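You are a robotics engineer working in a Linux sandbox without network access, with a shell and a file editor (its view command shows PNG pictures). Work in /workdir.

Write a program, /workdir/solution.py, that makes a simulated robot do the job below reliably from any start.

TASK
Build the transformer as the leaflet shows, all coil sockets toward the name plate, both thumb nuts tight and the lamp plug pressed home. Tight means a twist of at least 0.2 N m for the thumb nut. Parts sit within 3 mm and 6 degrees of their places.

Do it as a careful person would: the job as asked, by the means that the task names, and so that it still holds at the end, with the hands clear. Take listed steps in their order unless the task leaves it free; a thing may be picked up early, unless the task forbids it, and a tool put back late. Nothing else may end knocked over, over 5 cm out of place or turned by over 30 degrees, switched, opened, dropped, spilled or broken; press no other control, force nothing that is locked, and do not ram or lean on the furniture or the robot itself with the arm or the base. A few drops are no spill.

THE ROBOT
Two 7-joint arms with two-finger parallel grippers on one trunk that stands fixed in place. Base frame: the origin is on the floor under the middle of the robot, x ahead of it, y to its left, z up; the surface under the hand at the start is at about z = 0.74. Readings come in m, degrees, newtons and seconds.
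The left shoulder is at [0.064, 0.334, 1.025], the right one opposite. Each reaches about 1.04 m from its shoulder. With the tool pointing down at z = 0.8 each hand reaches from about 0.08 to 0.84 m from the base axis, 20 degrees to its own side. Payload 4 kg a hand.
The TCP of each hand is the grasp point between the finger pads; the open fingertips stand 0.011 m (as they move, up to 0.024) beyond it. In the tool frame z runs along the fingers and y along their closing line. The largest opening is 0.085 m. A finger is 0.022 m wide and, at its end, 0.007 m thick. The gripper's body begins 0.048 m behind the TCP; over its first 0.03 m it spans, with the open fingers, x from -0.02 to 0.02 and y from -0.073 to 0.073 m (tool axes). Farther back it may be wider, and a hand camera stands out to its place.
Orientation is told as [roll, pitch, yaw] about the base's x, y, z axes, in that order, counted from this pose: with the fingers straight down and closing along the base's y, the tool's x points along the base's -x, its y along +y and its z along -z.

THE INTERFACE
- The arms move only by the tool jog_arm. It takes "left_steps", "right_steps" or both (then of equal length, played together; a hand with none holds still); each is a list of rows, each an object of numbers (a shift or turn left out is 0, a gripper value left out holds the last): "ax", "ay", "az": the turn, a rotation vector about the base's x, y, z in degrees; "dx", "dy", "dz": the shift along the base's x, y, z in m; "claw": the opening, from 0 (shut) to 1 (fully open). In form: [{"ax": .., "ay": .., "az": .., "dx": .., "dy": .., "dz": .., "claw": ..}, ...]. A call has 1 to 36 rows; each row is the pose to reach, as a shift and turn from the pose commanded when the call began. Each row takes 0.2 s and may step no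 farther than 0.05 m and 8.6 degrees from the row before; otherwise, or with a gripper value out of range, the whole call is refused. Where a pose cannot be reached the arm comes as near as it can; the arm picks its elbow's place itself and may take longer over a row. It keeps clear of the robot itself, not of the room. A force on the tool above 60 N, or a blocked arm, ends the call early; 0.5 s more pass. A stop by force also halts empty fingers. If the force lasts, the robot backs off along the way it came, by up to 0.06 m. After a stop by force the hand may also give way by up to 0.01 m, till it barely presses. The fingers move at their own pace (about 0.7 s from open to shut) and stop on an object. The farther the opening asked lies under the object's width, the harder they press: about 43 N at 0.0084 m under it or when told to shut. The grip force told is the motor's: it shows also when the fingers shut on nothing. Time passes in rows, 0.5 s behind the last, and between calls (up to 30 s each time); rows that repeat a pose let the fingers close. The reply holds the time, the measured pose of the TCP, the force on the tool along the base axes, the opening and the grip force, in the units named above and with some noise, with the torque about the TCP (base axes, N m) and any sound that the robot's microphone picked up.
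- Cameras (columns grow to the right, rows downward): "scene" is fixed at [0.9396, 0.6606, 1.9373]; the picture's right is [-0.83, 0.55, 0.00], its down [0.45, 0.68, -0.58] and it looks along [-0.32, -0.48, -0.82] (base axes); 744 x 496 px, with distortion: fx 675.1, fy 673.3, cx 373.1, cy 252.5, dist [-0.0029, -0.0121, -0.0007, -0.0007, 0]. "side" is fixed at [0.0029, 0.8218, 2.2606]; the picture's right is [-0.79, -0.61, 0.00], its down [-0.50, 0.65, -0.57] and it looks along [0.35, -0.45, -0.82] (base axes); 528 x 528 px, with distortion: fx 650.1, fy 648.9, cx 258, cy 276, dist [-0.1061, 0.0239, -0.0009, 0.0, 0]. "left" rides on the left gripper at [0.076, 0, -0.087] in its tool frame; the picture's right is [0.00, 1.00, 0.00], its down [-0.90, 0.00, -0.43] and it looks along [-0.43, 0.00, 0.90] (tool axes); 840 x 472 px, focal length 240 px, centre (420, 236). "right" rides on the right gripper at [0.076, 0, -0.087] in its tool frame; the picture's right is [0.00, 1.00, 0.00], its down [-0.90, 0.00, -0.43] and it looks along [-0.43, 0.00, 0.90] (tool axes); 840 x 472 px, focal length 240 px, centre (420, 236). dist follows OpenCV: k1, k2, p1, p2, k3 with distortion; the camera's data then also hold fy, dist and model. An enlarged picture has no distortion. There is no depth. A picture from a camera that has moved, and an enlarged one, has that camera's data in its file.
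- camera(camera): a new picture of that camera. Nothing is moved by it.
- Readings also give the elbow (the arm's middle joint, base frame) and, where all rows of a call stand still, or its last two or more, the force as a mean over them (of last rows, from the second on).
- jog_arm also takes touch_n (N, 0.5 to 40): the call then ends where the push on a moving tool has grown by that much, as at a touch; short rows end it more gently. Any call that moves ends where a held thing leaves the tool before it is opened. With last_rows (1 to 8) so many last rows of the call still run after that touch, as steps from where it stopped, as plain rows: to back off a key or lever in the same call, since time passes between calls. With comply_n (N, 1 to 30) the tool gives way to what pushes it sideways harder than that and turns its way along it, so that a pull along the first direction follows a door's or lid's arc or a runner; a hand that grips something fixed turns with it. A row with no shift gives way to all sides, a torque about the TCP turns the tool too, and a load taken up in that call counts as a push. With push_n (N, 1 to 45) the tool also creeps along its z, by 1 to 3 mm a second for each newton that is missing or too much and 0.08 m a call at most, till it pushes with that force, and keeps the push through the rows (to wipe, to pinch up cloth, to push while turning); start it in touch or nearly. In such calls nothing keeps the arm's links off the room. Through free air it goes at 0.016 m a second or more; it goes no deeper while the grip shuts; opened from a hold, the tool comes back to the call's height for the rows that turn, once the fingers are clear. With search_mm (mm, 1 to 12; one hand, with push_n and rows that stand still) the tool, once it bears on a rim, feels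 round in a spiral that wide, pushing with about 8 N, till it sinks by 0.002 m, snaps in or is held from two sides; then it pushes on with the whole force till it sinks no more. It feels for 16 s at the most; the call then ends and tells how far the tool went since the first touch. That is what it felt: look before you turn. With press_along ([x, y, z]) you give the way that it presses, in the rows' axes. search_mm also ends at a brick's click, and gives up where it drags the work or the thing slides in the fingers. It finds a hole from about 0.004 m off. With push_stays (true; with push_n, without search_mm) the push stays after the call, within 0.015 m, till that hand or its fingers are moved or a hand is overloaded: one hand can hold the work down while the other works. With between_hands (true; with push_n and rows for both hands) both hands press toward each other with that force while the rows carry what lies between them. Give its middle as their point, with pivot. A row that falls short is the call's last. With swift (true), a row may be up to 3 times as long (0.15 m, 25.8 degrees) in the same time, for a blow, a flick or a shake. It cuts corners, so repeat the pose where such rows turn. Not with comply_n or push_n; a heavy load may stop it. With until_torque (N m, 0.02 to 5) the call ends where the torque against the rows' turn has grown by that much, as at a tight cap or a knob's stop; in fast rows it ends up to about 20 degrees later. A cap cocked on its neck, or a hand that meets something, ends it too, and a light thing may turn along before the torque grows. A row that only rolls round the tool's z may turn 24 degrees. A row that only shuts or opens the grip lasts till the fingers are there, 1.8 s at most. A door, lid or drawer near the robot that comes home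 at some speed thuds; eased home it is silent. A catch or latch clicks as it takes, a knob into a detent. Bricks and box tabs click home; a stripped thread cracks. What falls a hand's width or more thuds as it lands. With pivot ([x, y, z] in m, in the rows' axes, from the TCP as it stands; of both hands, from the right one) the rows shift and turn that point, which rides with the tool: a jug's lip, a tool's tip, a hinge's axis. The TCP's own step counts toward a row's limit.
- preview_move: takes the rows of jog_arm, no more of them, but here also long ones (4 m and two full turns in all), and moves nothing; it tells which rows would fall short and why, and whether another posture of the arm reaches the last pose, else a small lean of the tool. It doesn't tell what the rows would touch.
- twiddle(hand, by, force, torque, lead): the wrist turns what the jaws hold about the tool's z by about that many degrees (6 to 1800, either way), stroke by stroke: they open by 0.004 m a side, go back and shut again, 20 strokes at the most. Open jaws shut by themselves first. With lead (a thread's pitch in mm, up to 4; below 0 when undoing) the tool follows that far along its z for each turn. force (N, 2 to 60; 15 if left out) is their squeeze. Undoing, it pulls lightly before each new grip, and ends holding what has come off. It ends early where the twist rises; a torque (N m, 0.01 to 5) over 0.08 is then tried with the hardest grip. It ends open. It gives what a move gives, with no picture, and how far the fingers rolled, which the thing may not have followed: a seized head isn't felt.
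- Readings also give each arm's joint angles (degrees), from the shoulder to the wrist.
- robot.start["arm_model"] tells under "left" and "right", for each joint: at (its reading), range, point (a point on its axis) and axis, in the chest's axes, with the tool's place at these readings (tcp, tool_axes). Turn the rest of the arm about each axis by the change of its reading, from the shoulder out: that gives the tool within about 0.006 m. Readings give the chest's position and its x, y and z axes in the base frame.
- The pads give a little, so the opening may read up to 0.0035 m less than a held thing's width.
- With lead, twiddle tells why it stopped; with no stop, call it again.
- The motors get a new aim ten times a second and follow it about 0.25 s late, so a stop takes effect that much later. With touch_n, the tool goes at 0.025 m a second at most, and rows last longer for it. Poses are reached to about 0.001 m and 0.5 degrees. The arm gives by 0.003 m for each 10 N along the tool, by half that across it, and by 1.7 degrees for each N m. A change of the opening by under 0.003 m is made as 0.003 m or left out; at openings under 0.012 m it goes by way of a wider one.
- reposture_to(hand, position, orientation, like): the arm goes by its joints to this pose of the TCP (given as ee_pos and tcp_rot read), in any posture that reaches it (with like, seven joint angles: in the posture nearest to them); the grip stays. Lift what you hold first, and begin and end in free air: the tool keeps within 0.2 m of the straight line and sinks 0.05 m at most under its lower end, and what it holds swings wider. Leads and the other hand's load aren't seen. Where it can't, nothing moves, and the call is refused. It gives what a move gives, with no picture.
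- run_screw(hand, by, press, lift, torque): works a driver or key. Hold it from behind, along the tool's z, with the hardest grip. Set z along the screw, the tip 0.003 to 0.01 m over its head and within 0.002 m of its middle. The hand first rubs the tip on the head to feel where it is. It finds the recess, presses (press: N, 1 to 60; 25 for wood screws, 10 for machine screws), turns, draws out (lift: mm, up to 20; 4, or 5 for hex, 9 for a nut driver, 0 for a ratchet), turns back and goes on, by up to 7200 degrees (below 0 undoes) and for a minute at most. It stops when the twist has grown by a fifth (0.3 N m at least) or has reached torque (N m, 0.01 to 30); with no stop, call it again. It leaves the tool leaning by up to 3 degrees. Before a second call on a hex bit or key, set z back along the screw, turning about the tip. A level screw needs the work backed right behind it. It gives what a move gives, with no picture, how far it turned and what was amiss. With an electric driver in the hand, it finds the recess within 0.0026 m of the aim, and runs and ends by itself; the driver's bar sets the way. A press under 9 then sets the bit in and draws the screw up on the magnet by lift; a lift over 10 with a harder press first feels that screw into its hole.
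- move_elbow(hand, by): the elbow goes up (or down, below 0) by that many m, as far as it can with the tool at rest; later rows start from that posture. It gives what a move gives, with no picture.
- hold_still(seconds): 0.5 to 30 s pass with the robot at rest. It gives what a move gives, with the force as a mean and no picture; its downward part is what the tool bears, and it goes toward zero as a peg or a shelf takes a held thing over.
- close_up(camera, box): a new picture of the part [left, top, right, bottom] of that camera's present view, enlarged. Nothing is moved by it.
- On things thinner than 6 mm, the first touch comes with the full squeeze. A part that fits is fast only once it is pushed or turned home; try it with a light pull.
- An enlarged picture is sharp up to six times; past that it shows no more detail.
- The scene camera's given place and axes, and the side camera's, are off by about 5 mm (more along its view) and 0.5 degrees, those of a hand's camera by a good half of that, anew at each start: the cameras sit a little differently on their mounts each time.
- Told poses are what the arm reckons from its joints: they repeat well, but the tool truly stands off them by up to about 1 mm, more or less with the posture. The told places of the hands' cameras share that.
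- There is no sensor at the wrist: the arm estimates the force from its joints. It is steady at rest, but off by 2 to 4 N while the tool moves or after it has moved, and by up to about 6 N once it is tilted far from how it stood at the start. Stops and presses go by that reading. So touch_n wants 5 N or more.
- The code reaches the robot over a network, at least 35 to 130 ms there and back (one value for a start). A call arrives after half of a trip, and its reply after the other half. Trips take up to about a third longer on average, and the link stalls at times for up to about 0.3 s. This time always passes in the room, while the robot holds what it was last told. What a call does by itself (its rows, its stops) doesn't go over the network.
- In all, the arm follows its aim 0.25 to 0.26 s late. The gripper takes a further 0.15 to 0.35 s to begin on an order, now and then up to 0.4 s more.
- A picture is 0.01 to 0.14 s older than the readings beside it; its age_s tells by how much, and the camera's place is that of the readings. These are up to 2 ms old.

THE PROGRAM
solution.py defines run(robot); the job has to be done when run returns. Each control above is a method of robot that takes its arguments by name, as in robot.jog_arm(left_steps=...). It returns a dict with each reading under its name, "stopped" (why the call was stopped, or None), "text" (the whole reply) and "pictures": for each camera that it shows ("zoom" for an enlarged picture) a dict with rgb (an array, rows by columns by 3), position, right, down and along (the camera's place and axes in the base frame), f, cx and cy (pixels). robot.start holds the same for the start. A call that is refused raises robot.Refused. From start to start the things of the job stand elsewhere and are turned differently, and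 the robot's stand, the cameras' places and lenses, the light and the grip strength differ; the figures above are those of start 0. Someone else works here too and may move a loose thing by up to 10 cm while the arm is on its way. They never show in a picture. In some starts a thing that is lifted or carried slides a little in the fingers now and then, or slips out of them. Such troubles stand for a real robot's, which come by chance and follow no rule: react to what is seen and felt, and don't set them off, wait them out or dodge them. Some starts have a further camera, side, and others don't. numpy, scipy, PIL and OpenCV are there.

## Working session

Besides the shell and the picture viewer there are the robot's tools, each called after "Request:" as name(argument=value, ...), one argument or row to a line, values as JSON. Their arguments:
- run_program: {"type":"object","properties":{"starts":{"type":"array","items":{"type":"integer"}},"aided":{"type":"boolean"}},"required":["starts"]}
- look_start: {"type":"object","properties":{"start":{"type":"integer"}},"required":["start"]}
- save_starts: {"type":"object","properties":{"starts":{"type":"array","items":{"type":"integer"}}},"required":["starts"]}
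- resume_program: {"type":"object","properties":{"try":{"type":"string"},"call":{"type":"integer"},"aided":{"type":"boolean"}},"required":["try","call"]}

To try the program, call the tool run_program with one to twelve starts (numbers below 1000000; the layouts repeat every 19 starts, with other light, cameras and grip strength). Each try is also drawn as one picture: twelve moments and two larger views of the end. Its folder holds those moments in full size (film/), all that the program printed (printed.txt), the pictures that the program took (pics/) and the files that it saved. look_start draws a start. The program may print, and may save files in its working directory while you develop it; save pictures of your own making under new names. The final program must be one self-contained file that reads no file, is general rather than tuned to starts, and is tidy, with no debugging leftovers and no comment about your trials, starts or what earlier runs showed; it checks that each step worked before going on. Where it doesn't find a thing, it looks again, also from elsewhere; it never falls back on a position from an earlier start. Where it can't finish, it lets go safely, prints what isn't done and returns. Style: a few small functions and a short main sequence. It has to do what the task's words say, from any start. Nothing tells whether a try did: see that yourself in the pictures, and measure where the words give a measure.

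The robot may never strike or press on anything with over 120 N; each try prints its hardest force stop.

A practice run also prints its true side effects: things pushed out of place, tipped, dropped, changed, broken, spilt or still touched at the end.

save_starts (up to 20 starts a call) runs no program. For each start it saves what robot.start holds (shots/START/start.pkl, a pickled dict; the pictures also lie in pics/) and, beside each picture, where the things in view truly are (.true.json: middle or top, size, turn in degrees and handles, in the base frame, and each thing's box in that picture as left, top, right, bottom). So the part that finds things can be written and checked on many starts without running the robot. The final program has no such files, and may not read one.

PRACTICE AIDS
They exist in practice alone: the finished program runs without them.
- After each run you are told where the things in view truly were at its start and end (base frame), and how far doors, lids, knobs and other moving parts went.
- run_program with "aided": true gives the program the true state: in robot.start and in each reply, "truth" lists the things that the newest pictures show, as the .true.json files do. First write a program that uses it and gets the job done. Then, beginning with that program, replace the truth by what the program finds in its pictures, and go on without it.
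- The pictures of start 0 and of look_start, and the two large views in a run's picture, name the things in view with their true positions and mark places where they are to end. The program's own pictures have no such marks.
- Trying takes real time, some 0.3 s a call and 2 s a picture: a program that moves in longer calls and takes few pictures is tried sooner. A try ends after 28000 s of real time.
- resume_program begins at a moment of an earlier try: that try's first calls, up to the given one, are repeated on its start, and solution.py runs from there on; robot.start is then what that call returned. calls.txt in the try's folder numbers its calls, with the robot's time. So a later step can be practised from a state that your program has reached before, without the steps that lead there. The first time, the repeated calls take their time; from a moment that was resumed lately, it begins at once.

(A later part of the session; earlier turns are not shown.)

```bash
cd /workdir; cat src/4_*.py src/5_bench.py
```

```text
# ---------------------------------------------------------------- the arms

UPPER_ARM, FOREARM, WRIST = 0.421, 0.314, 0.3095
SPAN = UPPER_ARM + FOREARM - 0.006
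TABLE = 0.74


class Arm:
    def __init__(self, robot, name, side):
        self.robot, self.name, self.side, self.state = robot, name, side, robot.start
        self.shoulder = np.add(robot.start["chest position"], robot.start["arm_model"][name]["point"][1])
        self.wide = robot.start["pictures"][name]
        self.bias = (camera_pose(self.wide) @ inv(CAMERA))[:3, 3] - self.read("ee_pos")
        self.mount = CAMERA
        self.base = frame((0.6, 0, TABLE))  # where this arm reckons the transformer's base; at first only where to look
        self.home = tool((0.3, 0.46 * side, TABLE + 0.31), 180)

    def read(self, key):
        return np.array(self.state[f"{self.name}_{key}"], float)

    @property
    def pose(self):
        turn = Rotation.from_euler("xyz", self.read("tcp_rot"), degrees=True).as_rotvec(degrees=True)
        return frame(self.read("ee_pos") + self.bias, turn) @ DOWN

    @property
    def gap(self):
        return float(self.read("finger_gap"))

    @property
    def parked(self):
        return apart(self.pose, self.home)[0] < 0.02

    @property
    def twisted(self):
        """Whether the joints have drifted far from the posture with the elbow up."""
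        return abs(self.read("joint angles") - self.posture(self.pose)).max() > 60

    def grips(self, width):
        return self.read("finger_force") > 8 and self.gap > width - 0.009

    def to_wrist(self, pose):
        return carry(pose, -WRIST * Z) - self.shoulder

    def posture(self, pose):
        """The joint angles for a pose, with the elbow up."""
        line = self.to_wrist(pose)
        span = np.clip(np.linalg.norm(line), 0.2, SPAN)
        elbow = np.arccos((span**2 - UPPER_ARM**2 - FOREARM**2) / (2 * UPPER_ARM * FOREARM))
        lift, elbow = np.degrees([np.arccos(unit(line)[2]) - np.arcsin(FOREARM * np.sin(elbow) / span), elbow])
        wrist = inv(frame(turn=heading(line) * Z) @ frame(turn=(lift + elbow) * Y)) @ pose
        roll, bend, spin = heading(wrist[:2, 2]), np.degrees(np.arccos(wrist[2, 2])), -heading(wrist[2, :2])
        return np.array([-self.side * heading(line), lift, 0, elbow, self.side * roll, bend, self.side * spin])

    def leeway(self, point):
        """How far a point stays inside the work area on this arm's side; beyond it there may be a wall."""
        return REGION[1, 1] - self.side * (point[1] - self.base[1, 3])

    def reaches(self, pose):
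        line, (roll, bend, spin) = self.to_wrist(pose), abs(self.posture(pose)[4:])
        return (0.28 < np.linalg.norm(line) < SPAN and self.leeway(self.shoulder + line) > 0
                and roll < 110 and 15 < bend < 112 and spin < 168)

    def drawn_in(self, pose):
        """The pose, moved level toward the shoulder as far as needed to be within reach."""
        line = self.to_wrist(pose)
        excess = np.linalg.norm(line[:2]) - np.sqrt(SPAN**2 - line[2]**2)
        return frame(-max(excess, 0) * unit(line * [1, 1, 0])) @ pose

    def line(self, start, goal, step=0.04):
        """Poses on the straight way to the goal, turning the way round that the wrist can take."""
        ends = []
        for pose in (start, goal):
            yaw, outward = heading(pose[:, 1]) - 90, heading(self.to_wrist(pose))
            lean = turn_of(inv(tool(pose[:3, 3], yaw)) @ pose)
            ends.append(np.r_[pose[:3, 3], outward + wrap(yaw + 180 - outward) - 180, lean])
        change = ends[1] - ends[0]
        if abs(wrap(change[3])) < 20:
            change[3] = wrap(change[3])
        count = int(max(np.linalg.norm(change[:3]) / step, np.linalg.norm(change[3:]) / 7.5)) + 1
        between = ends[0] + np.outer(np.arange(1, count + 1) / count, change)
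        return [tool(p[:3], p[3]) @ frame(turn=p[4:]) for p in between]

    def call(self, control, **arguments):
        try:
            self.state = getattr(self.robot, control)(**arguments)
        except self.robot.Refused as refusal:
            raise Setback(f"the {self.name} arm refused: {refusal}") from refusal
        return self.state["stopped"]

    def play(self, poses, gap=None, start=None, **options):
        """Plays poses as the rows of a call; tells why the robot stopped, if it did."""
        start, rows = self.pose if start is None else start, []
        for pose in poses:
            move = np.r_[pose[:3, 3] - start[:3, 3], turn_of(pose @ inv(start))]
            rows.append(dict(zip(("dx", "dy", "dz", "ax", "ay", "az"), move.tolist())))
            if gap is not None:
                rows[-1]["claw"] = float(np.clip(gap / OPEN, 0, 1))
        return self.call("jog_arm", **{self.name + "_steps": rows}, **options)

    def follow(self, poses, gap=None):
        """Goes through free air and makes sure that it got there.

        The elbow swings out as the hand turns: the less leeway it has, the shorter the calls, till it is raised again.
        """
        start, ahead, stopped = self.pose, poses + poses[-1:] * 3, None
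        swing = 0.04 if max(pose[2, 2] for pose in poses) > -0.95 else 0.015
        while ahead and not stopped:
            rows = ahead[:int(np.clip(self.leeway(self.read("elbow")) / swing, 2, 22))]
            stopped = self.play(rows, gap, start)
            start, ahead = rows[-1], ahead[len(rows):]
            if not stopped and len(ahead) > 3 and self.leeway(self.read("elbow")) < 2 * swing:
                stopped = self.call("move_elbow", hand=self.name, by=0.3)
        distance, angle = apart(self.pose, poses[-1])
        if stopped or distance > 0.006 or angle > 2.5:
            raise Setback(f"the {self.name} hand didn't get through: {stopped or 'it fell short'}")

    def go(self, goal, step=0.03):
        self.follow([self.drawn_in(pose) for pose in self.line(self.pose, goal, step)])

    def set_gap(self, gap):
        self.play([self.pose] * 4, gap)

    def straighten(self, goal):
        """Goes to a pose high in free air by the joints, so as to arrive with the elbow up."""
        angles = Rotation.from_matrix((goal @ DOWN)[:3, :3]).as_euler("xyz", degrees=True)
        self.call("reposture_to", hand=self.name, position=(goal[:3, 3] - self.bias).tolist(),
                  orientation=angles.tolist(), like=self.posture(goal).tolist())

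    def untwist(self):
        """Takes the hand up and into the open, as far as it goes in this posture, and straightens the arm there."""
        self.call("move_elbow", hand=self.name, by=0.3)
        middle = tool((0.48, 0.2 * self.side, TABLE + 0.35), 180)
        for share in (Z, 1):
            self.play(self.line(self.pose, frame((middle - self.pose)[:3, 3] * share) @ self.pose))
        if self.pose[2, 3] > TABLE + 0.2:
            self.straighten(middle)

    def look(self, points=None):
        """A picture of this hand's camera, enlarged on these points if there are any."""
        if points is None:
            return View(self.robot.camera(camera=self.name)["pictures"][self.name], self.mount, self.gap)
        wide, local = self.wide, carry(inv(self.pose @ self.mount), points)
        size = np.array(wide["rgb"].shape[1::-1])
        spots = np.clip(wide["f"] * local[:, :2] / np.maximum(local[:, 2:], 0.01) + [wide["cx"], wide["cy"]], 0, size)
        half = size / 2 * np.clip(((np.ptp(spots, axis=0) + 30) / size).max(), 1 / 6, 0.8)
        middle = np.clip((spots.min(0) + spots.max(0)) / 2, half, size - half)
        reply = self.robot.close_up(camera=self.name, box=[int(edge) for edge in (*middle - half, *middle + half)])
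        return View(reply["pictures"]["zoom"], self.mount, self.gap)


# ---------------------------------------------------------------- the bench

VIEWPOINTS = (0.17, 0.06, 0.28)  # how far to its side a hand stands to look the table over
MARGIN = 0.02
SLIDE = 0.01  # a load is given this much more room below it, as it may slide in the fingers


class Bench:
    """What is known of the table: what is built on the base, and where the other things lie."""

    def __init__(self, robot):
        self.arms = [Arm(robot, "left", 1), Arm(robot, "right", -1)]
        self.built = {}  # poses in the base's axes
        self.loose = {}
        self.leaflet = self.holder = None
        self.held = None  # the name and the grasp of the part in a hand
        self.trail = self.arms[0].base[:3, 3]  # where the part that is being built in was last known to be
        self.blanks = []  # a part's name and a point at which a close look didn't find it
        self.misses = []  # poses of a hand at which a grasp has failed

    def standing(self, arm):
        """The base and what is built on it."""
        return [(BASE.shape, arm.base)] + [(STEPS[name].kind.shape, arm.base @ pose) for name, pose in self.built.items()]

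    def things(self, arm, without=None):
        others = [(LEAFLET, self.leaflet), (HOLDER.shape, self.holder)]
        others += [(STEPS[name].kind.shape, pose) for name, pose in self.loose.items() if name != without]
        return self.standing(arm) + [(shape, pose) for shape, pose in others if pose is not None]

    def room(self, arm, pose, gap, load):
        """The free space round the hand and round its load, a list of (shape, pose in the hand)."""
        things = self.things(arm)
        bodies = [(hand(gap), pose)] + [(shape, raised(pose @ hold, -SLIDE)) for shape, hold in load]
        return min(clearance(shape, at, things, arm.base[2, 3]) for shape, at in bodies)

    def clear(self, arm, pose, gap=OPEN, load=()):
        """The pose, raised till the hand is well clear of everything."""
        while pose[2, 3] < arm.base[2, 3] + 0.45:
            lack = MARGIN - self.room(arm, arm.drawn_in(pose), gap, load)
            if lack < 0:
                return arm.drawn_in(pose)
            pose = raised(pose, lack + 0.003)
        raise Setback(f"the {arm.name} hand has no room")

    def travel(self, arm, goal, gap=None, load=()):
        """Takes the hand up, over everything on the way and down to the goal; the other hand makes way first."""
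        for other in self.arms:
            if other is not arm:
                self.park(other)
        self.cross(arm, goal, gap, load)

    def park(self, arm):
        if not arm.parked:
            self.cross(arm, arm.home, OPEN, ())

    def cross(self, arm, goal, gap, load):
        """Follows the straight way, raised wherever something is near it; a load stays low till it has to climb."""
        if arm.twisted and not load:
            arm.untwist()
        start = arm.pose
        way = [start] + arm.line(start, goal, 0.02)
        if load:
            way = [raised(pose, min(start[2, 3], goal[2, 3]) - pose[2, 3]) for pose in way]
        heights = maximum_filter1d([self.clear(arm, pose, max(gap or 0, arm.gap), load)[2, 3] for pose in way], 3)
        corners = [start] + [raised(pose, z - pose[2, 3]) for pose, z in zip(way, heights)] + [goal]
        arm.follow([arm.drawn_in(pose) for a, b in zip(corners, corners[1:]) for pose in arm.line(a, b, 0.025)], gap)


def colour_looks(views, base, things):
    areas = [open_table(view, base, things) for view in views]
    return [(view, area, colour_masks(view, area)) for view, area in zip(views, areas) if area.sum() > 5000]


def sightings(looks, kind, table, fallen=False):
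    """The places where a thing of this kind may lie, each with a score of up to 1."""
    return [((score + agreement(looks, kind, pose)) / 2 - 0.03 * (rest is not kind.rests[0]), pose)
            for view, area, masks in looks for rest in kind.rests[:None if fallen else 1]
            for score, pose in spot(view, masks[kind.colour] & area, kind, rest, table)]


def overlook(bench, arm, aside):
    """Wide pictures of the near and the far half of the table on this arm's side."""
    views = []
    for ahead, pitch in ((0.46, 0), (0.66, 15)):
        bench.travel(arm, tool((ahead, aside * arm.side, arm.base[2, 3] + 0.3), 180, pitch), OPEN)
        views.append(arm.look())
    return views


def find_leaflet(bench, arm, views):
    feet = [sheet_foot(view, masks["light"] & area, arm.base[2, 3]) for view, area, masks in colour_looks(views, arm.base, [])]
    length, leaflet = max(feet, key=lambda foot: foot[0])
    if length > (0.15 if bench.leaflet is None else 0.39):
        bench.leaflet = leaflet


def find_base(bench, arm, views):
    found = sightings(colour_looks(views, arm.base, bench.things(arm)[1:]), BASE, arm.base[2, 3])
    score, pose = max(found, key=lambda sighting: sighting[0], default=(0, None))
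    if score < 0.55:
        raise Setback("the base isn't seen")
    arm.base = pose


def calibrate(bench, arm):
    """Measures how the camera sits on the hand and where the base is, from the finger pads and the base."""
    shots = []
    for yaw in (90, -90):
        bench.travel(arm, tool(arm.base[:3, 3] + (-0.03, 0, 0.2), yaw), OPEN)
        shots += [(arm.look(carry(arm.pose @ PAD_AXES, PADS.skin)), PADS), (arm.look(carry(arm.base, BASE.shape.skin)), BASE.shape)]

    def sight(view, shape):
        def place(x):
            pose = view.hand @ PAD_AXES if shape is PADS else nudged(arm.base, x[6:])
            return view.pose @ inv(view.hand @ frame(x[:3] * MM, x[3:6]) @ arm.mount) @ pose

        view.pose = view.hand @ arm.mount
        return Sight(view, shape, place, [] if shape is PADS else [view.fingers])

    def refine(some, spread):
        x, quality = fit([sight(*shot) for shot in some], spread)
        arm.mount, arm.base = frame(x[:3] * MM, x[3:6]) @ arm.mount, nudged(arm.base, x[6:])
        return quality

    refine(shots[::2], (4, 4, 4, 0.3, 0.3, 0.3) + (0.01,) * 6)
    first, second = (fit_pose([sight(*shot).view], BASE.shape, arm.base, (7, 7, 2, 0.1, 0.1, 4)).pose for shot in shots[1::2])
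    arm.base = frame((first - second)[:3, 3] / 2) @ second  # a tilt of the camera moves the two apart
    seen, true = unit(carry(inv(arm.pose), [second[:3, 3], arm.base[:3, 3]]))
    arm.mount = frame(turn=np.degrees(np.cross(seen, true))) @ arm.mount
    if refine(shots, (0.15, 0.15, 0.15, 0.3, 0.3, 0.3, 1, 1, 1, 0.1, 0.1, 0.6)) < 0.3:
        raise Setback("the base can't be measured")


def find_parts(bench, arm, views, sought=None):
    """Shares out what the pictures show among the lamp's holder and the parts that are not yet built in.

    The sought part may have fallen over, even onto another. It is the last to be given a place that suits another
    part just as well. A part that doesn't show is taken to lie where it did.
    """
    table, found = arm.base[2, 3], {}
    looks = colour_looks(views, arm.base, bench.standing(arm) + [(LEAFLET, bench.leaflet)] * (bench.leaflet is not None))
    kinds = {name: step.kind for name, step in STEPS.items() if name not in bench.built} | {"holder": HOLDER}
    offers = [(score - 0.001 * (name == sought), name, pose) for name, kind in kinds.items()
              for score, pose in sightings(looks, kind, table, name == sought)]
    offers += [(0.41, name, pose) for name, pose in bench.loose.items() if name != sought]
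    for score, name, pose in sorted(offers, key=lambda offer: -offer[0]):
        taken = [(kinds[other].shape, place) for other, place in found.items()
                 if other != sought or kinds[other].colour == kinds[name].colour]
        middle = carry(pose, kinds[name].shape.middle)
        blank = any(other == name and np.linalg.norm(middle - point) < 0.02 for other, point in bench.blanks)
        if score > 0.4 and name not in found and not blank and clearance(kinds[name].shape, raised(pose, -0.004), taken) > -0.003:
            found[name] = pose
    if not sought and "right nut" in found and "left nut" in found:
        found["right nut"], found["left nut"] = sorted((found["left nut"], found["right nut"]), key=lambda pose: pose[1, 3])
    bench.holder = found.pop("holder", bench.holder)
    bench.loose = found


def look_again(bench, sought, aside):
    arms = sorted(bench.arms, key=lambda arm: arm.parked)
    views = [view for arm in arms for view in overlook(bench, arm, aside)]
    find_leaflet(bench, arms[0], views)
    find_parts(bench, arms[0], views, sought)


def base_as_seen(bench, arm, view, covers):
    """The base's pose by this picture of it and of what is built on it."""
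    things = bench.standing(arm)

    def sight(shape, pose):
        others = [view.fingers, *covers] + [thing for thing in things if thing[0] is not shape]
        return Sight(view, shape, lambda x: nudged(arm.base, x) @ inv(arm.base) @ pose, others)

    return nudged(arm.base, fit([sight(*thing) for thing in things], (0.6, 0.6, 0.4, 0.08, 0.08, 0.15))[0])


def get_bearings(bench, arm):
    """Finds the base and sets the arm's camera by it; gives the wide pictures that showed it."""
    for aside in VIEWPOINTS:
        try:
            views = overlook(bench, arm, aside)
            find_leaflet(bench, arm, views)
            find_base(bench, arm, views)
            calibrate(bench, arm)
        except Setback as setback:
            print(setback)
            arm.mount = CAMERA
            continue
        for view in views:
            view.pose = view.hand @ arm.mount
        return views
    raise Setback("the base can't be found")


def take_stock(bench):
    """Finds the base and the parts, looking from elsewhere while some are missing."""
    for arm in bench.arms:
        arm.straighten(arm.home)
    find_parts(bench, bench.arms[-1], [view for arm in bench.arms for view in get_bearings(bench, arm)])
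    for aside in VIEWPOINTS[1:]:
        if len(bench.loose) < len(STEPS):
            look_again(bench, None, aside)
```

```bash
cd /workdir; cat src/6_plan.py
```

```text
# ---------------------------------------------------------------- choosing grasps

Grasp = namedtuple("Grasp", "arm pose hold width")  # the hand's pose, and the part's pose in the hand
BITE = 0.008  # how far the fingertips reach past a pinch, as a rule
STEEP = -0.45  # the fingers must point down at least this much
DRAG = 0.045
TIPS_GAP, TIPS = 0.012, (0.007, 0.013)  # the opening for dragging, and half the size of both fingertips then
# Styles of grasp: the pitch about the closing line, the lean out of the pads' plane, the bite, and the least
# height of the fingers over the table. The greater height clears the base's plate.
SQUARE = [(pitch, 0, BITE, 0.002) for pitch in (0, 10, -10, 20, -20, 30, -30, 45, -45, 60, -60)] + [(0, 0, BITE, 0.0135)]
AWKWARD = [(pitch, lean, bite, floor) for pitch, _, _, floor in SQUARE
           for lean, bite in ((0, BITE), (0, BITE / 2), (8, BITE), (-8, BITE), (16, BITE), (-16, BITE))]


def grasps(bench, name, pose, styles):
    """The ways within reach to take a part that lies at this pose, the plainest first."""
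    kind, found = STEPS[name].kind, []
    top = carry(pose, kind.shape.skin)[:, 2].max()
    for arm, (point, axis, width), turn in product(bench.arms, kind.pinches, (90, -90)):
        line, table = pose[:3, :3] @ axis, arm.base[2, 3]
        for pitch, lean, bite, floor in styles if abs(line[2]) < 0.3 else ():
            square, leant = (tool(carry(pose, point), heading(line) + turn, pitch) @ frame(turn=angle * X)
                             @ frame((bite - fingertip(width)) * Z) for angle in (0, lean))
            lift = max(0, floor - clearance(hand(width), leant, [], table))
            at = raised(leant, lift)
            if lift < floor + 0.006 and top > table + floor + 0.003 and arm.reaches(at) and arm.reaches(raised(at, 0.04)):
                way, angle = apart(arm.pose, at)
                aside = np.linalg.norm(point - kind.pinches[0][0])
                misses = sum((np.array(apart(miss, at)) < (0.012, 25)).all() for miss in bench.misses)
                cost = (abs(pitch) / 20 + abs(lean) / 4 + (bite < BITE) + floor * 100 + (aside > 0) + (aside > 0.05)
                        + 5 * misses + way + angle / 500)
                found.append((cost, Grasp(arm, at, inv(raised(square, lift)) @ pose, width)))
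    return [grasp for _, grasp in sorted(found, key=lambda entry: entry[0])]


def opening(bench, name, grasp, part, at):
    """How wide the hand can open round a part and on its way down to it; None if there is no room."""
    things = bench.things(grasp.arm, name) + [(STEPS[name].kind.shape, part)]
    for gap in (min(OPEN, grasp.width + 0.018), grasp.width + 0.008):
        if all(clearance(hand(gap), raised(at, up), things) > (gap - grasp.width) / 8 for up in (0, 0.015, 0.04)):
            return gap


def can_put(bench, name, grasp, goal, slide=0):
    at = goal @ inv(grasp.hold)
    return (at[2, 2] < STEEP and grasp.arm.reaches(at) and grasp.arm.reaches(raised(at, slide * MM + 0.015))
            and clearance(hand(grasp.width), at, [], grasp.arm.base[2, 3]) > 0.001 and opening(bench, name, grasp, goal, at))


def seat_for(bench, name, grasp):
    """The part's pose in its seat, turned so that this grasp can put it there with the seat in sight; else None."""
    step, arm = STEPS[name], grasp.arm
    seats = [arm.base @ seat_of(name) @ twin for twin in step.kind.twins]
    for seat in sorted(seats, key=lambda seat: abs(arm.posture(seat @ inv(grasp.hold))[6])):
        in_sight = (seat @ inv(grasp.hold) @ CAMERA)[2, 2] < -0.65
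        if in_sight and (step.kind is not NUT or grasp.hold[2, 2] < -0.995) and can_put(bench, name, grasp, seat, step.slide):
            return seat


def stages(bench, name, rest):
    """Poses on free spots before the base in which a part may be laid down, the nearest first."""
    base, shape = bench.arms[0].base, STEPS[name].kind.shape
    post = Shape([], bulk=[rod(0, 0, shape.radius / MM, 0, 60)])
    offsets = sorted(product(np.arange(-0.25, 0.01, 0.04), np.arange(-0.32, 0.33, 0.04)), key=lambda offset: np.hypot(*offset))
    places = [base[:3, 3] + (*offset, 0) for offset in offsets]
    places = [at for at in places if clearance(post, frame(at), bench.things(bench.arms[0], name)) > 0.025]
    return [lying(shape, rest, at, yaw) for at in places[:12:2] for yaw in range(0, 360, 45)]


def plan(bench, name, pose, rests):
    """How to take a part and where to: its seat, or else a free spot and one of these rests that lead on to it."""
    for grasp in grasps(bench, name, pose, SQUARE):
        seat = seat_for(bench, name, grasp)
        if seat is not None and opening(bench, name, grasp, pose, grasp.pose):
            return grasp, seat
    for index, rest in enumerate(rests):
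        spots = stages(bench, name, rest)
        leads_on = lru_cache(None)(lambda spot: plan(bench, name, spots[spot], rests[:index]))
        for grasp in grasps(bench, name, pose, AWKWARD):
            if (rest @ inv(grasp.hold))[2, 2] < STEEP and opening(bench, name, grasp, pose, grasp.pose):
                for spot, stage in enumerate(spots):
                    if can_put(bench, name, grasp, stage) and leads_on(spot):
                        return grasp, stage


def plan_drag(bench, name):
    """The arm, its pose with the fingertips on top of a part, and the shift that draws the part into the open.

    The bar on its edge is drawn crosswise by the brink of its top, so that it tips over.
    """
    kind, pose = STEPS[name].kind, bench.loose[name]
    things, on_edge = bench.things(bench.arms[0], name), kind is BAR and abs(pose[2, 0]) > 0.7
    skin, middle = carry(pose, kind.shape.skin), carry(pose, kind.pinches[0][0])[:2]
    top = np.r_[middle, skin[np.linalg.norm(skin[:, :2] - middle, axis=1) < 0.03, 2].max()]

    def room(shape, at, way):
        return np.array([clearance(shape, frame(way * DRAG * share) @ at, things) for share in (0, 0.1, 0.3, 0.6, 1)])

    def merit(way):
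        gaps = room(kind.shape, pose, way)
        return np.minimum(gaps, 8 * gaps).sum()

    ways = [frame(turn=(heading(pose[:, 1]) + 90 + angle) * Z)[:3, 0] for angle in range(0, 360, 180 if on_edge else 30)]
    slants = [angle * Y for angle in (0, 15, -15, 30, -30)] + [angle * X for angle in (15, -15) if not on_edge]
    poses = [tool(top, yaw) @ frame(turn=slant) @ frame(-fingertip(TIPS_GAP) * Z) for slant in slants for yaw in range(0, 360, 30)]
    for way, at, arm in product(sorted(ways, key=merit)[::-1][:6], poses, sorted(bench.arms, key=lambda arm: arm.parked)):
        at = frame(on_edge * way * (abs(way @ at[:3, :2]) @ TIPS + 0.002)) @ at
        if arm.reaches(at) and arm.reaches(frame(way * DRAG) @ at) and room(hand(TIPS_GAP), at, way).min() > 0.004:
            return arm, at, way * DRAG
    raise Setback(f"the {name} can't be taken as it lies")
```

```bash
cd /workdir; cat src/7_work.py
```

```text
# ---------------------------------------------------------------- handling parts

# How far a part may be off where it is expected: in mm along x, y and z, and in degrees about them.
ON_TABLE, ASLANT, IN_SEAT = (4, 4, 0.3, 0.1, 0.1, 5), (5, 5, 5, 9, 9, 6), (1.5, 1.5, 2, 1.5, 1.5, 2)
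HELD, SLID, SHIFTED = (0.15, 0.15, 0.15, 0.3, 0.3, 0.3), (0.15, 0.15, 1.5, 0.3, 0.3, 0.3), (2, 0.3, 2, 0.4, 4, 0.4)
GOOD_FIT, PLAIN_EVIDENCE = 0.44, 60
QUARTERS = (0, 90, 180, 270)
DOWNWARD = [0, 0, -1]
TWIST = 0.35
SHOULDER = 0.02  # the height of the plug's body
GIVE = 0.15 * MM  # how far the arm gives across the tool for each newton


def close_look(arm, shape, pose):
    return arm.look(carry(pose, shape.middle + 1.3 * (shape.skin - shape.middle)))


def inspect(bench, arm, name):
    """Measures a loose part from close by; wide pictures may have taken one of its sides for another."""
    shape, pose = STEPS[name].kind.shape, bench.loose[name]
    height = carry(pose, shape.skin)[:, 2].min() - arm.base[2, 3]
    if height < 0.004:  # each arm reckons the table's height a little differently
        pose = raised(pose, -height)
    guesses = [nudged(pose @ frame(shape.middle), np.r_[0 * Z, turn * Z]) @ frame(-shape.middle) for turn in QUARTERS]
    found = best_fit([close_look(arm, shape, pose)], shape, guesses, ON_TABLE, bench.things(arm, name))
    if found.quality < GOOD_FIT:
        raise Setback(f"the {name} isn't where it was")
    bench.loose[name] = found.pose


def walk_round(bench, arm, middle, distance, points=None):
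    """Pictures of a spot from four sides."""
    views = []
    for turn in QUARTERS:
        spot = tool(middle + distance * Z, heading(middle - arm.shoulder) + 45 + turn) @ frame(distance / 2 * X)
        bench.travel(arm, bench.clear(arm, spot), OPEN)
        views.append(arm.look(points))
    return views


def locate(bench, name, near):
    """Seeks a part round a point and measures how it lies there, as it may have fallen any way up."""
    kind = STEPS[name].kind
    arm = min(bench.arms, key=lambda arm: np.linalg.norm(near - arm.shoulder))
    things, foot = bench.things(arm, name), np.r_[near[:2], arm.base[2, 3]]
    corner = foot - CELL * np.r_[BLOCK[:2] / 2, 0.5]
    looks = colour_looks(walk_round(bench, arm, foot + 0.03 * Z, 0.16), arm.base, things)
    field = colour_field(looks, kind.colour, things, corner)
    for _ in range(3):
        guesses = fill(kind, field, corner)
        bench.loose[name], middle = guesses[0], carry(guesses[0], kind.shape.middle)
        views = walk_round(bench, arm, middle, 0.08, around(guesses[0], kind.shape, 0.04))
        bench.loose[name], _, evidence = best_fit(views, kind.shape, guesses, ASLANT, things)
        if evidence > PLAIN_EVIDENCE:
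            return
        field[(np.linalg.norm(block_cells(corner) - middle, axis=-1) < 0.025) & (field > 0)] = 0  # it may be a shadow
    bench.blanks.append((name, near))
    del bench.loose[name]
    raise Setback(f"the {name} isn't seen")


def lower(arm, goal, force=10):
    """Brings the hand down till it is at the goal or is held back; tells by how much it is still too high."""
    near = raised(goal, np.clip(arm.pose[2, 3] - goal[2, 3], 0, 0.005))
    arm.play(arm.line(arm.pose, near, 0.004) + arm.line(near, goal, 0.0015) + [goal] * 2, touch_n=force)
    return arm.pose[2, 3] - goal[2, 3]


def rise(arm, by):
    """Takes the hand straight up; after a push, the first call does little more than take the load off."""
    goal = arm.drawn_in(raised(arm.pose, by))
    for _ in range(2):
        if apart(arm.pose, goal)[0] > 0.003:
            arm.play(arm.line(arm.pose, goal, 0.01) + [goal] * 2)


def check_grip(name, grasp):
    """A hand that leans may hold the part a little cocked."""
    arm = grasp.arm
    if not (arm.grips(grasp.width) and -0.004 < arm.gap - grasp.width < 0.002 + 0.025 * abs(grasp.pose[2, 1])):
        raise Setback(f"the {name} isn't in the fingers")


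def measure_hold(name, grasp, view):
    """How the part sits in the fingers: as it did, unless the picture clearly shows that it has slid down or shifted."""
    shape, axes = STEPS[name].kind.shape, frame(turn=(heading(view.hand[:, 1]) - 90) * Z)
    guesses = [raised(inv(axes) @ view.hand @ grasp.hold, -slid) for slid in np.arange(0, 0.025, 0.004)]
    found = best_fit([view], shape, guesses[:1], HELD, axes=axes)
    for spread in (SLID, SHIFTED):
        other = best_fit([view], shape, guesses, spread, axes=axes)
        if other.evidence > max(found.evidence, 1.2 * found.evidence) + 5 or other.quality > found.quality + 0.3:
            found = other
    if found.quality < GOOD_FIT:
        raise Setback(f"the {name} isn't seen in the fingers")
    return grasp._replace(hold=inv(view.hand) @ axes @ found.pose)


def on_base(arm, pose):
    return (abs(carry(inv(arm.base), pose[:3, 3])[:2]) < (0.045, 0.09)).all()


def drag(bench, name):
    """Draws a part that can't be taken out into the open, or off its edge, with the fingertips on top of it."""
    arm, at, shift = plan_drag(bench, name)
    bench.travel(arm, raised(at, 0.025), TIPS_GAP)
    lower(arm, raised(at, -0.01), 5)
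    arm.play(arm.line(arm.pose, frame(shift) @ arm.pose, 0.003), push_n=6, press_along=DOWNWARD)
    rise(arm, 0.04)
    locate(bench, name, at[:3, 3] + shift)


def size_up(bench, name):
    """Looks at a loose part from over the grasp that it calls for; gives that grasp and where to put the part."""
    rests, watcher = STEPS[name].kind.rests, None
    for looks in range(6):
        grasp, goal = plan(bench, name, bench.loose[name], rests) or (None, None)
        if grasp and looks and (looks > 2 or grasp.arm is watcher[0] and apart(grasp.pose, watcher[1])[1] < 30):
            return grasp, goal
        if looks and not grasp:
            drag(bench, name)
        watcher = (grasp or plan_drag(bench, name))[:2]
        bench.travel(watcher[0], bench.clear(watcher[0], raised(watcher[1], 0.07)), OPEN)
        inspect(bench, watcher[0], name)
    raise Setback(f"no good grasp is found for the {name}")


def pick(bench, name):
    """Takes a loose part up; gives the grasp and the pose that it is to be put in."""
    bench.trail = bench.loose[name][:3, 3]
    grasp, goal = size_up(bench, name)
    arm, pose = grasp.arm, bench.loose[name]
    bench.travel(arm, raised(grasp.pose, 0.035), opening(bench, name, grasp, pose, grasp.pose))
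    bench.misses.append(grasp.pose)
    if lower(arm, grasp.pose) > 0.002:
        raise Setback(f"the fingers met something on the way to the {name}")
    arm.set_gap(grasp.width - 0.011)
    check_grip(name, grasp)
    bench.misses.pop()
    miss = inv(arm.pose) @ grasp.pose  # the pads take the part along only across their own plane
    grasp = grasp._replace(hold=frame(miss[:3, 3] * [1, 0, 1], turn_of(miss) * Y) @ grasp.hold)
    with suppress(Setback):  # the hold is measured again over the seat
        grasp = measure_hold(name, grasp, arm.look(carry(pose, STEPS[name].kind.shape.skin)))
    bench.held = name, grasp
    del bench.loose[name]
    rise(arm, 0.035 + STEPS[name].slide * MM * on_base(arm, pose))
    check_grip(name, grasp)
    return grasp, goal


def release(bench, arm):
    arm.set_gap(min(OPEN, arm.gap + 0.009))
    if bench.held:
        bench.held, bench.trail = None, bench.held[1].arm.pose[:3, 3]
    rise(arm, 0.05)


def lay_down(bench, name, grasp, goal):
    """Puts the held part on the table."""
    arm, at = grasp.arm, goal @ inv(grasp.hold)
    bench.travel(arm, raised(at, 0.033), load=[(STEPS[name].kind.shape, grasp.hold)])
    lower(arm, raised(at, -0.001))
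    release(bench, arm)
    bench.loose[name] = goal


def around(pose, shape, margin=0.05):
    """Points that a picture must hold to show a thing with its surroundings."""
    return carry(pose, np.vstack([shape.skin, shape.middle + margin * np.r_[np.eye(3), -np.eye(3)]]))


def footing(bench, arm, name, view, covers):
    """The base's pose by this picture; for the plug, the pose that goes with the coil whose sockets take it."""
    if STEPS[name].kind is not PLUG:
        return base_as_seen(bench, arm, view, covers)
    others = [thing for thing in bench.standing(arm) if thing[0] is not YELLOW.shape] + covers
    found = fit_pose([view], YELLOW.shape, arm.base @ bench.built["yellow coil"], (1, 1, 0.5, 0.3, 0.5, 1.5), others)
    return found.pose @ inv(seat_of("yellow coil"))


def hover(bench, name, seat):
    """Brings the held part just over the way into its seat, by eye; gives the hand's pose with the part home."""
    grasp, step = bench.held[1], STEPS[name]
    arm, shape = grasp.arm, step.kind.shape
    aside = -0.03 * X * (step.kind is PLUG)  # else the plug would hide its sockets
    bench.travel(arm, frame(aside + (step.slide * MM + 0.03) * Z) @ seat @ inv(grasp.hold), load=[(shape, grasp.hold)])
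    view = arm.look(np.vstack([around(seat, shape), carry(arm.pose @ grasp.hold, shape.skin)]))
    grasp = measure_hold(name, grasp, view)
    bench.held = name, grasp
    at = footing(bench, arm, name, view, [(shape, view.hand @ grasp.hold)]) @ inv(arm.base) @ seat @ inv(grasp.hold)
    arm.go(raised(at, step.slide * MM + 0.006), 0.008)
    return at


def insert(bench, name, seat):
    """Slides the held part into its seat as far as a light push takes it, and lets go."""
    grasp, step = bench.held[1], STEPS[name]
    arm = grasp.arm
    for _ in range(3):
        at = hover(bench, name, seat)
        end = at[2, 3] + step.proud * MM
        lower(arm, raised(at, 0.003 if step.proud else -0.003), 18)
        if arm.pose[2, 3] > end + 0.002 and arm.grips(grasp.width):
            arm.play([arm.pose] * 3, push_n=15, press_along=DOWNWARD, search_mm=4)
        check_grip(name, grasp)
        if arm.pose[2, 3] < end + 0.0025:
            return release(bench, arm)
        rise(arm, at[2, 3] + step.slide * MM + 0.02 - arm.pose[2, 3])
    raise Setback(f"the {name} doesn't go into its place")


def fetch(bench, name):
    """Takes a loose part to its seat, by way of free spots where it has to be taken anew."""
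    for _ in range(5):
        grasp, goal = pick(bench, name)
        if on_base(grasp.arm, goal):
            return insert(bench, name, goal)
        lay_down(bench, name, grasp, goal)
    raise Setback(f"the {name} doesn't come to lie right")


def see_in_seat(bench, arm, name):
    """Looks at a part's seat from two sides; gives the part's pose in the base's axes, or None if it isn't there."""
    step, seat, views = STEPS[name], arm.base @ seat_of(name), []
    shape = step.kind.shape
    for yaw in sorted((120, 240), key=lambda yaw: apart(tool(seat[:3, 3], yaw), arm.pose)[1]):
        bench.travel(arm, bench.clear(arm, tool(carry(seat, (shape.high + 0.055) * Z), yaw)), OPEN)
        view = arm.look(around(seat, shape))
        view.pose = arm.base @ inv(footing(bench, arm, name, view, [(shape, seat)])) @ view.pose
        views.append(view)
    guesses = [raised(seat, up * MM) for up in range(0, step.slide + 1, 5)]
    found = best_fit(views, shape, guesses, IN_SEAT, bench.standing(arm))
    aslant = best_fit(views, shape, guesses, ASLANT, bench.standing(arm))
    if aslant.evidence > 1.15 * max(found.evidence, PLAIN_EVIDENCE):
        found = aslant
    return inv(arm.base) @ found.pose if found.evidence > PLAIN_EVIDENCE else None


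def screw_down(bench, arm, pose):
    """Turns a nut that sits on its stud till it is tight."""
    point, _, width = NUT.pinches[0]
    at = tool(carry(arm.base @ pose, point + (fingertip(width) - BITE) * Z), heading(arm.to_wrist(arm.base @ pose)) + 240)
    bench.travel(arm, raised(at, 0.03), width + 0.012)
    if lower(arm, at) > 0.002:
        raise Setback("the fingers met something on the way to the nut")
    for _ in range(6):
        stopped = arm.call("twiddle", hand=arm.name, by=900, lead=1, torque=TWIST)
        if stopped:
            break
    rise(arm, 0.05)
    if "torque asked for" not in (stopped or ""):
        raise Setback(f"the nut doesn't get tight: {stopped}")


def press_home(bench, arm, pose):
    """Presses on the plug's shoulders, with a finger on either side of the bulb, harder and harder till it snaps in."""
    gap = 0.02
    at = tool(carry(arm.base @ pose, (SHOULDER + fingertip(gap)) * Z), 180)
    bench.travel(arm, raised(at, 0.03), gap)
    lower(arm, raised(at, -0.003), 6)
    for force in range(20, 46, 5):
        straight = frame(GIVE * arm.read("ft_force") * [1, 1, 0]) @ arm.pose
        if arm.play([straight] * 10, push_n=force, press_along=DOWNWARD) or "snap" in arm.state["text"]:
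            break
    else:
        arm.play([raised(arm.pose, -0.0025)] * 5)
    rise(arm, 0.04)


def sits_right(name, pose, proud=0):
    """Whether a part is in line with its seat and stands out of it by no more than so many mm."""
    if pose is None:
        return False
    off = inv(seat_of(name)) @ pose
    in_line = np.linalg.norm(off[:2, 3]) < 0.002 and apart(LEVEL, off)[1] < (7 if proud else 4)
    return in_line and -3 < off[2, 3] / MM < proud + 2.5


def build_in(bench, name):
    """Brings a part to its seat, fastens it if it is a nut or the plug, and checks by eye that it sits right."""
    step = STEPS[name]
    for _ in range(3):
        if name in bench.loose:
            fetch(bench, name)
        arm = min(bench.arms, key=lambda arm: arm.parked)
        pose = see_in_seat(bench, arm, name)
        if step.proud and sits_right(name, pose, step.proud):
            (press_home if step.kind is PLUG else screw_down)(bench, arm, pose)
            pose = see_in_seat(bench, arm, name)
        if sits_right(name, pose):
            bench.built[name] = pose
            return
        if not sits_right(name, pose, step.proud):
            near, bench.trail = bench.trail, arm.base[:3, 3]
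            find_again(bench, name, near)
    raise Setback(f"the {name} doesn't sit right")


def free_hands(bench):
    """Lays down what a hand still holds, turning it as little as possible, and takes the hands up from where they are."""
    if bench.held and bench.held[1].arm.grips(bench.held[1].width):
        name, grasp = bench.held
        spots = [spot for rest in STEPS[name].kind.rests for spot in stages(bench, name, rest)]
        spots.sort(key=lambda spot: apart(spot, grasp.arm.pose @ grasp.hold)[1])
        goals = (raised(spot, up) for up in (0, 0.005, 0.015) for spot in spots)
        goal = next((goal for goal in goals if can_put(bench, name, grasp, goal)), None)
        if goal is None:
            raise Setback(f"there is no free spot for the {name}")
        lay_down(bench, name, grasp, goal)
    for arm in bench.arms:
        if not arm.parked:
            release(bench, arm)


def find_again(bench, name, near):
    """Locates a part that was lost. The bar may have hit the yoke, which nothing holds yet."""
    locate(bench, name, near)
    if name == "clamp bar":
        bench.built.pop("yoke", None)
        persist(bench, "yoke")


def recover(bench, name, aside):
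    """Frees the hands and looks the table over. A part that isn't found there is then sought in its seat."""
    free_hands(bench)
    look_again(bench, name, aside)
    if name in bench.loose:
        find_again(bench, name, carry(bench.loose[name], STEPS[name].kind.shape.middle))


def persist(bench, name):
    """Builds a part in, beginning anew after a setback."""
    for aside in (None,) + 3 * VIEWPOINTS:
        try:
            if aside:
                recover(bench, name, aside)
            return build_in(bench, name)
        except Setback as setback:
            print(f"{name}: {setback}")
    raise Setback(f"the {name} can't be built in")


def withdraw(bench):
    """Empties the hands and takes them out of the way."""
    for _ in range(3):
        try:
            if bench.held:
                free_hands(bench)
            for arm in bench.arms:
                bench.park(arm)
            return
        except Setback as setback:
            print(setback)


def run(robot):
    bench = Bench(robot)
    try:
        take_stock(bench)
        for name in STEPS:
            persist(bench, name)
    except Setback as setback:
        print(f"{setback}; not done:", ", ".join(name for name in STEPS if name not in bench.built))
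    withdraw(bench)
```

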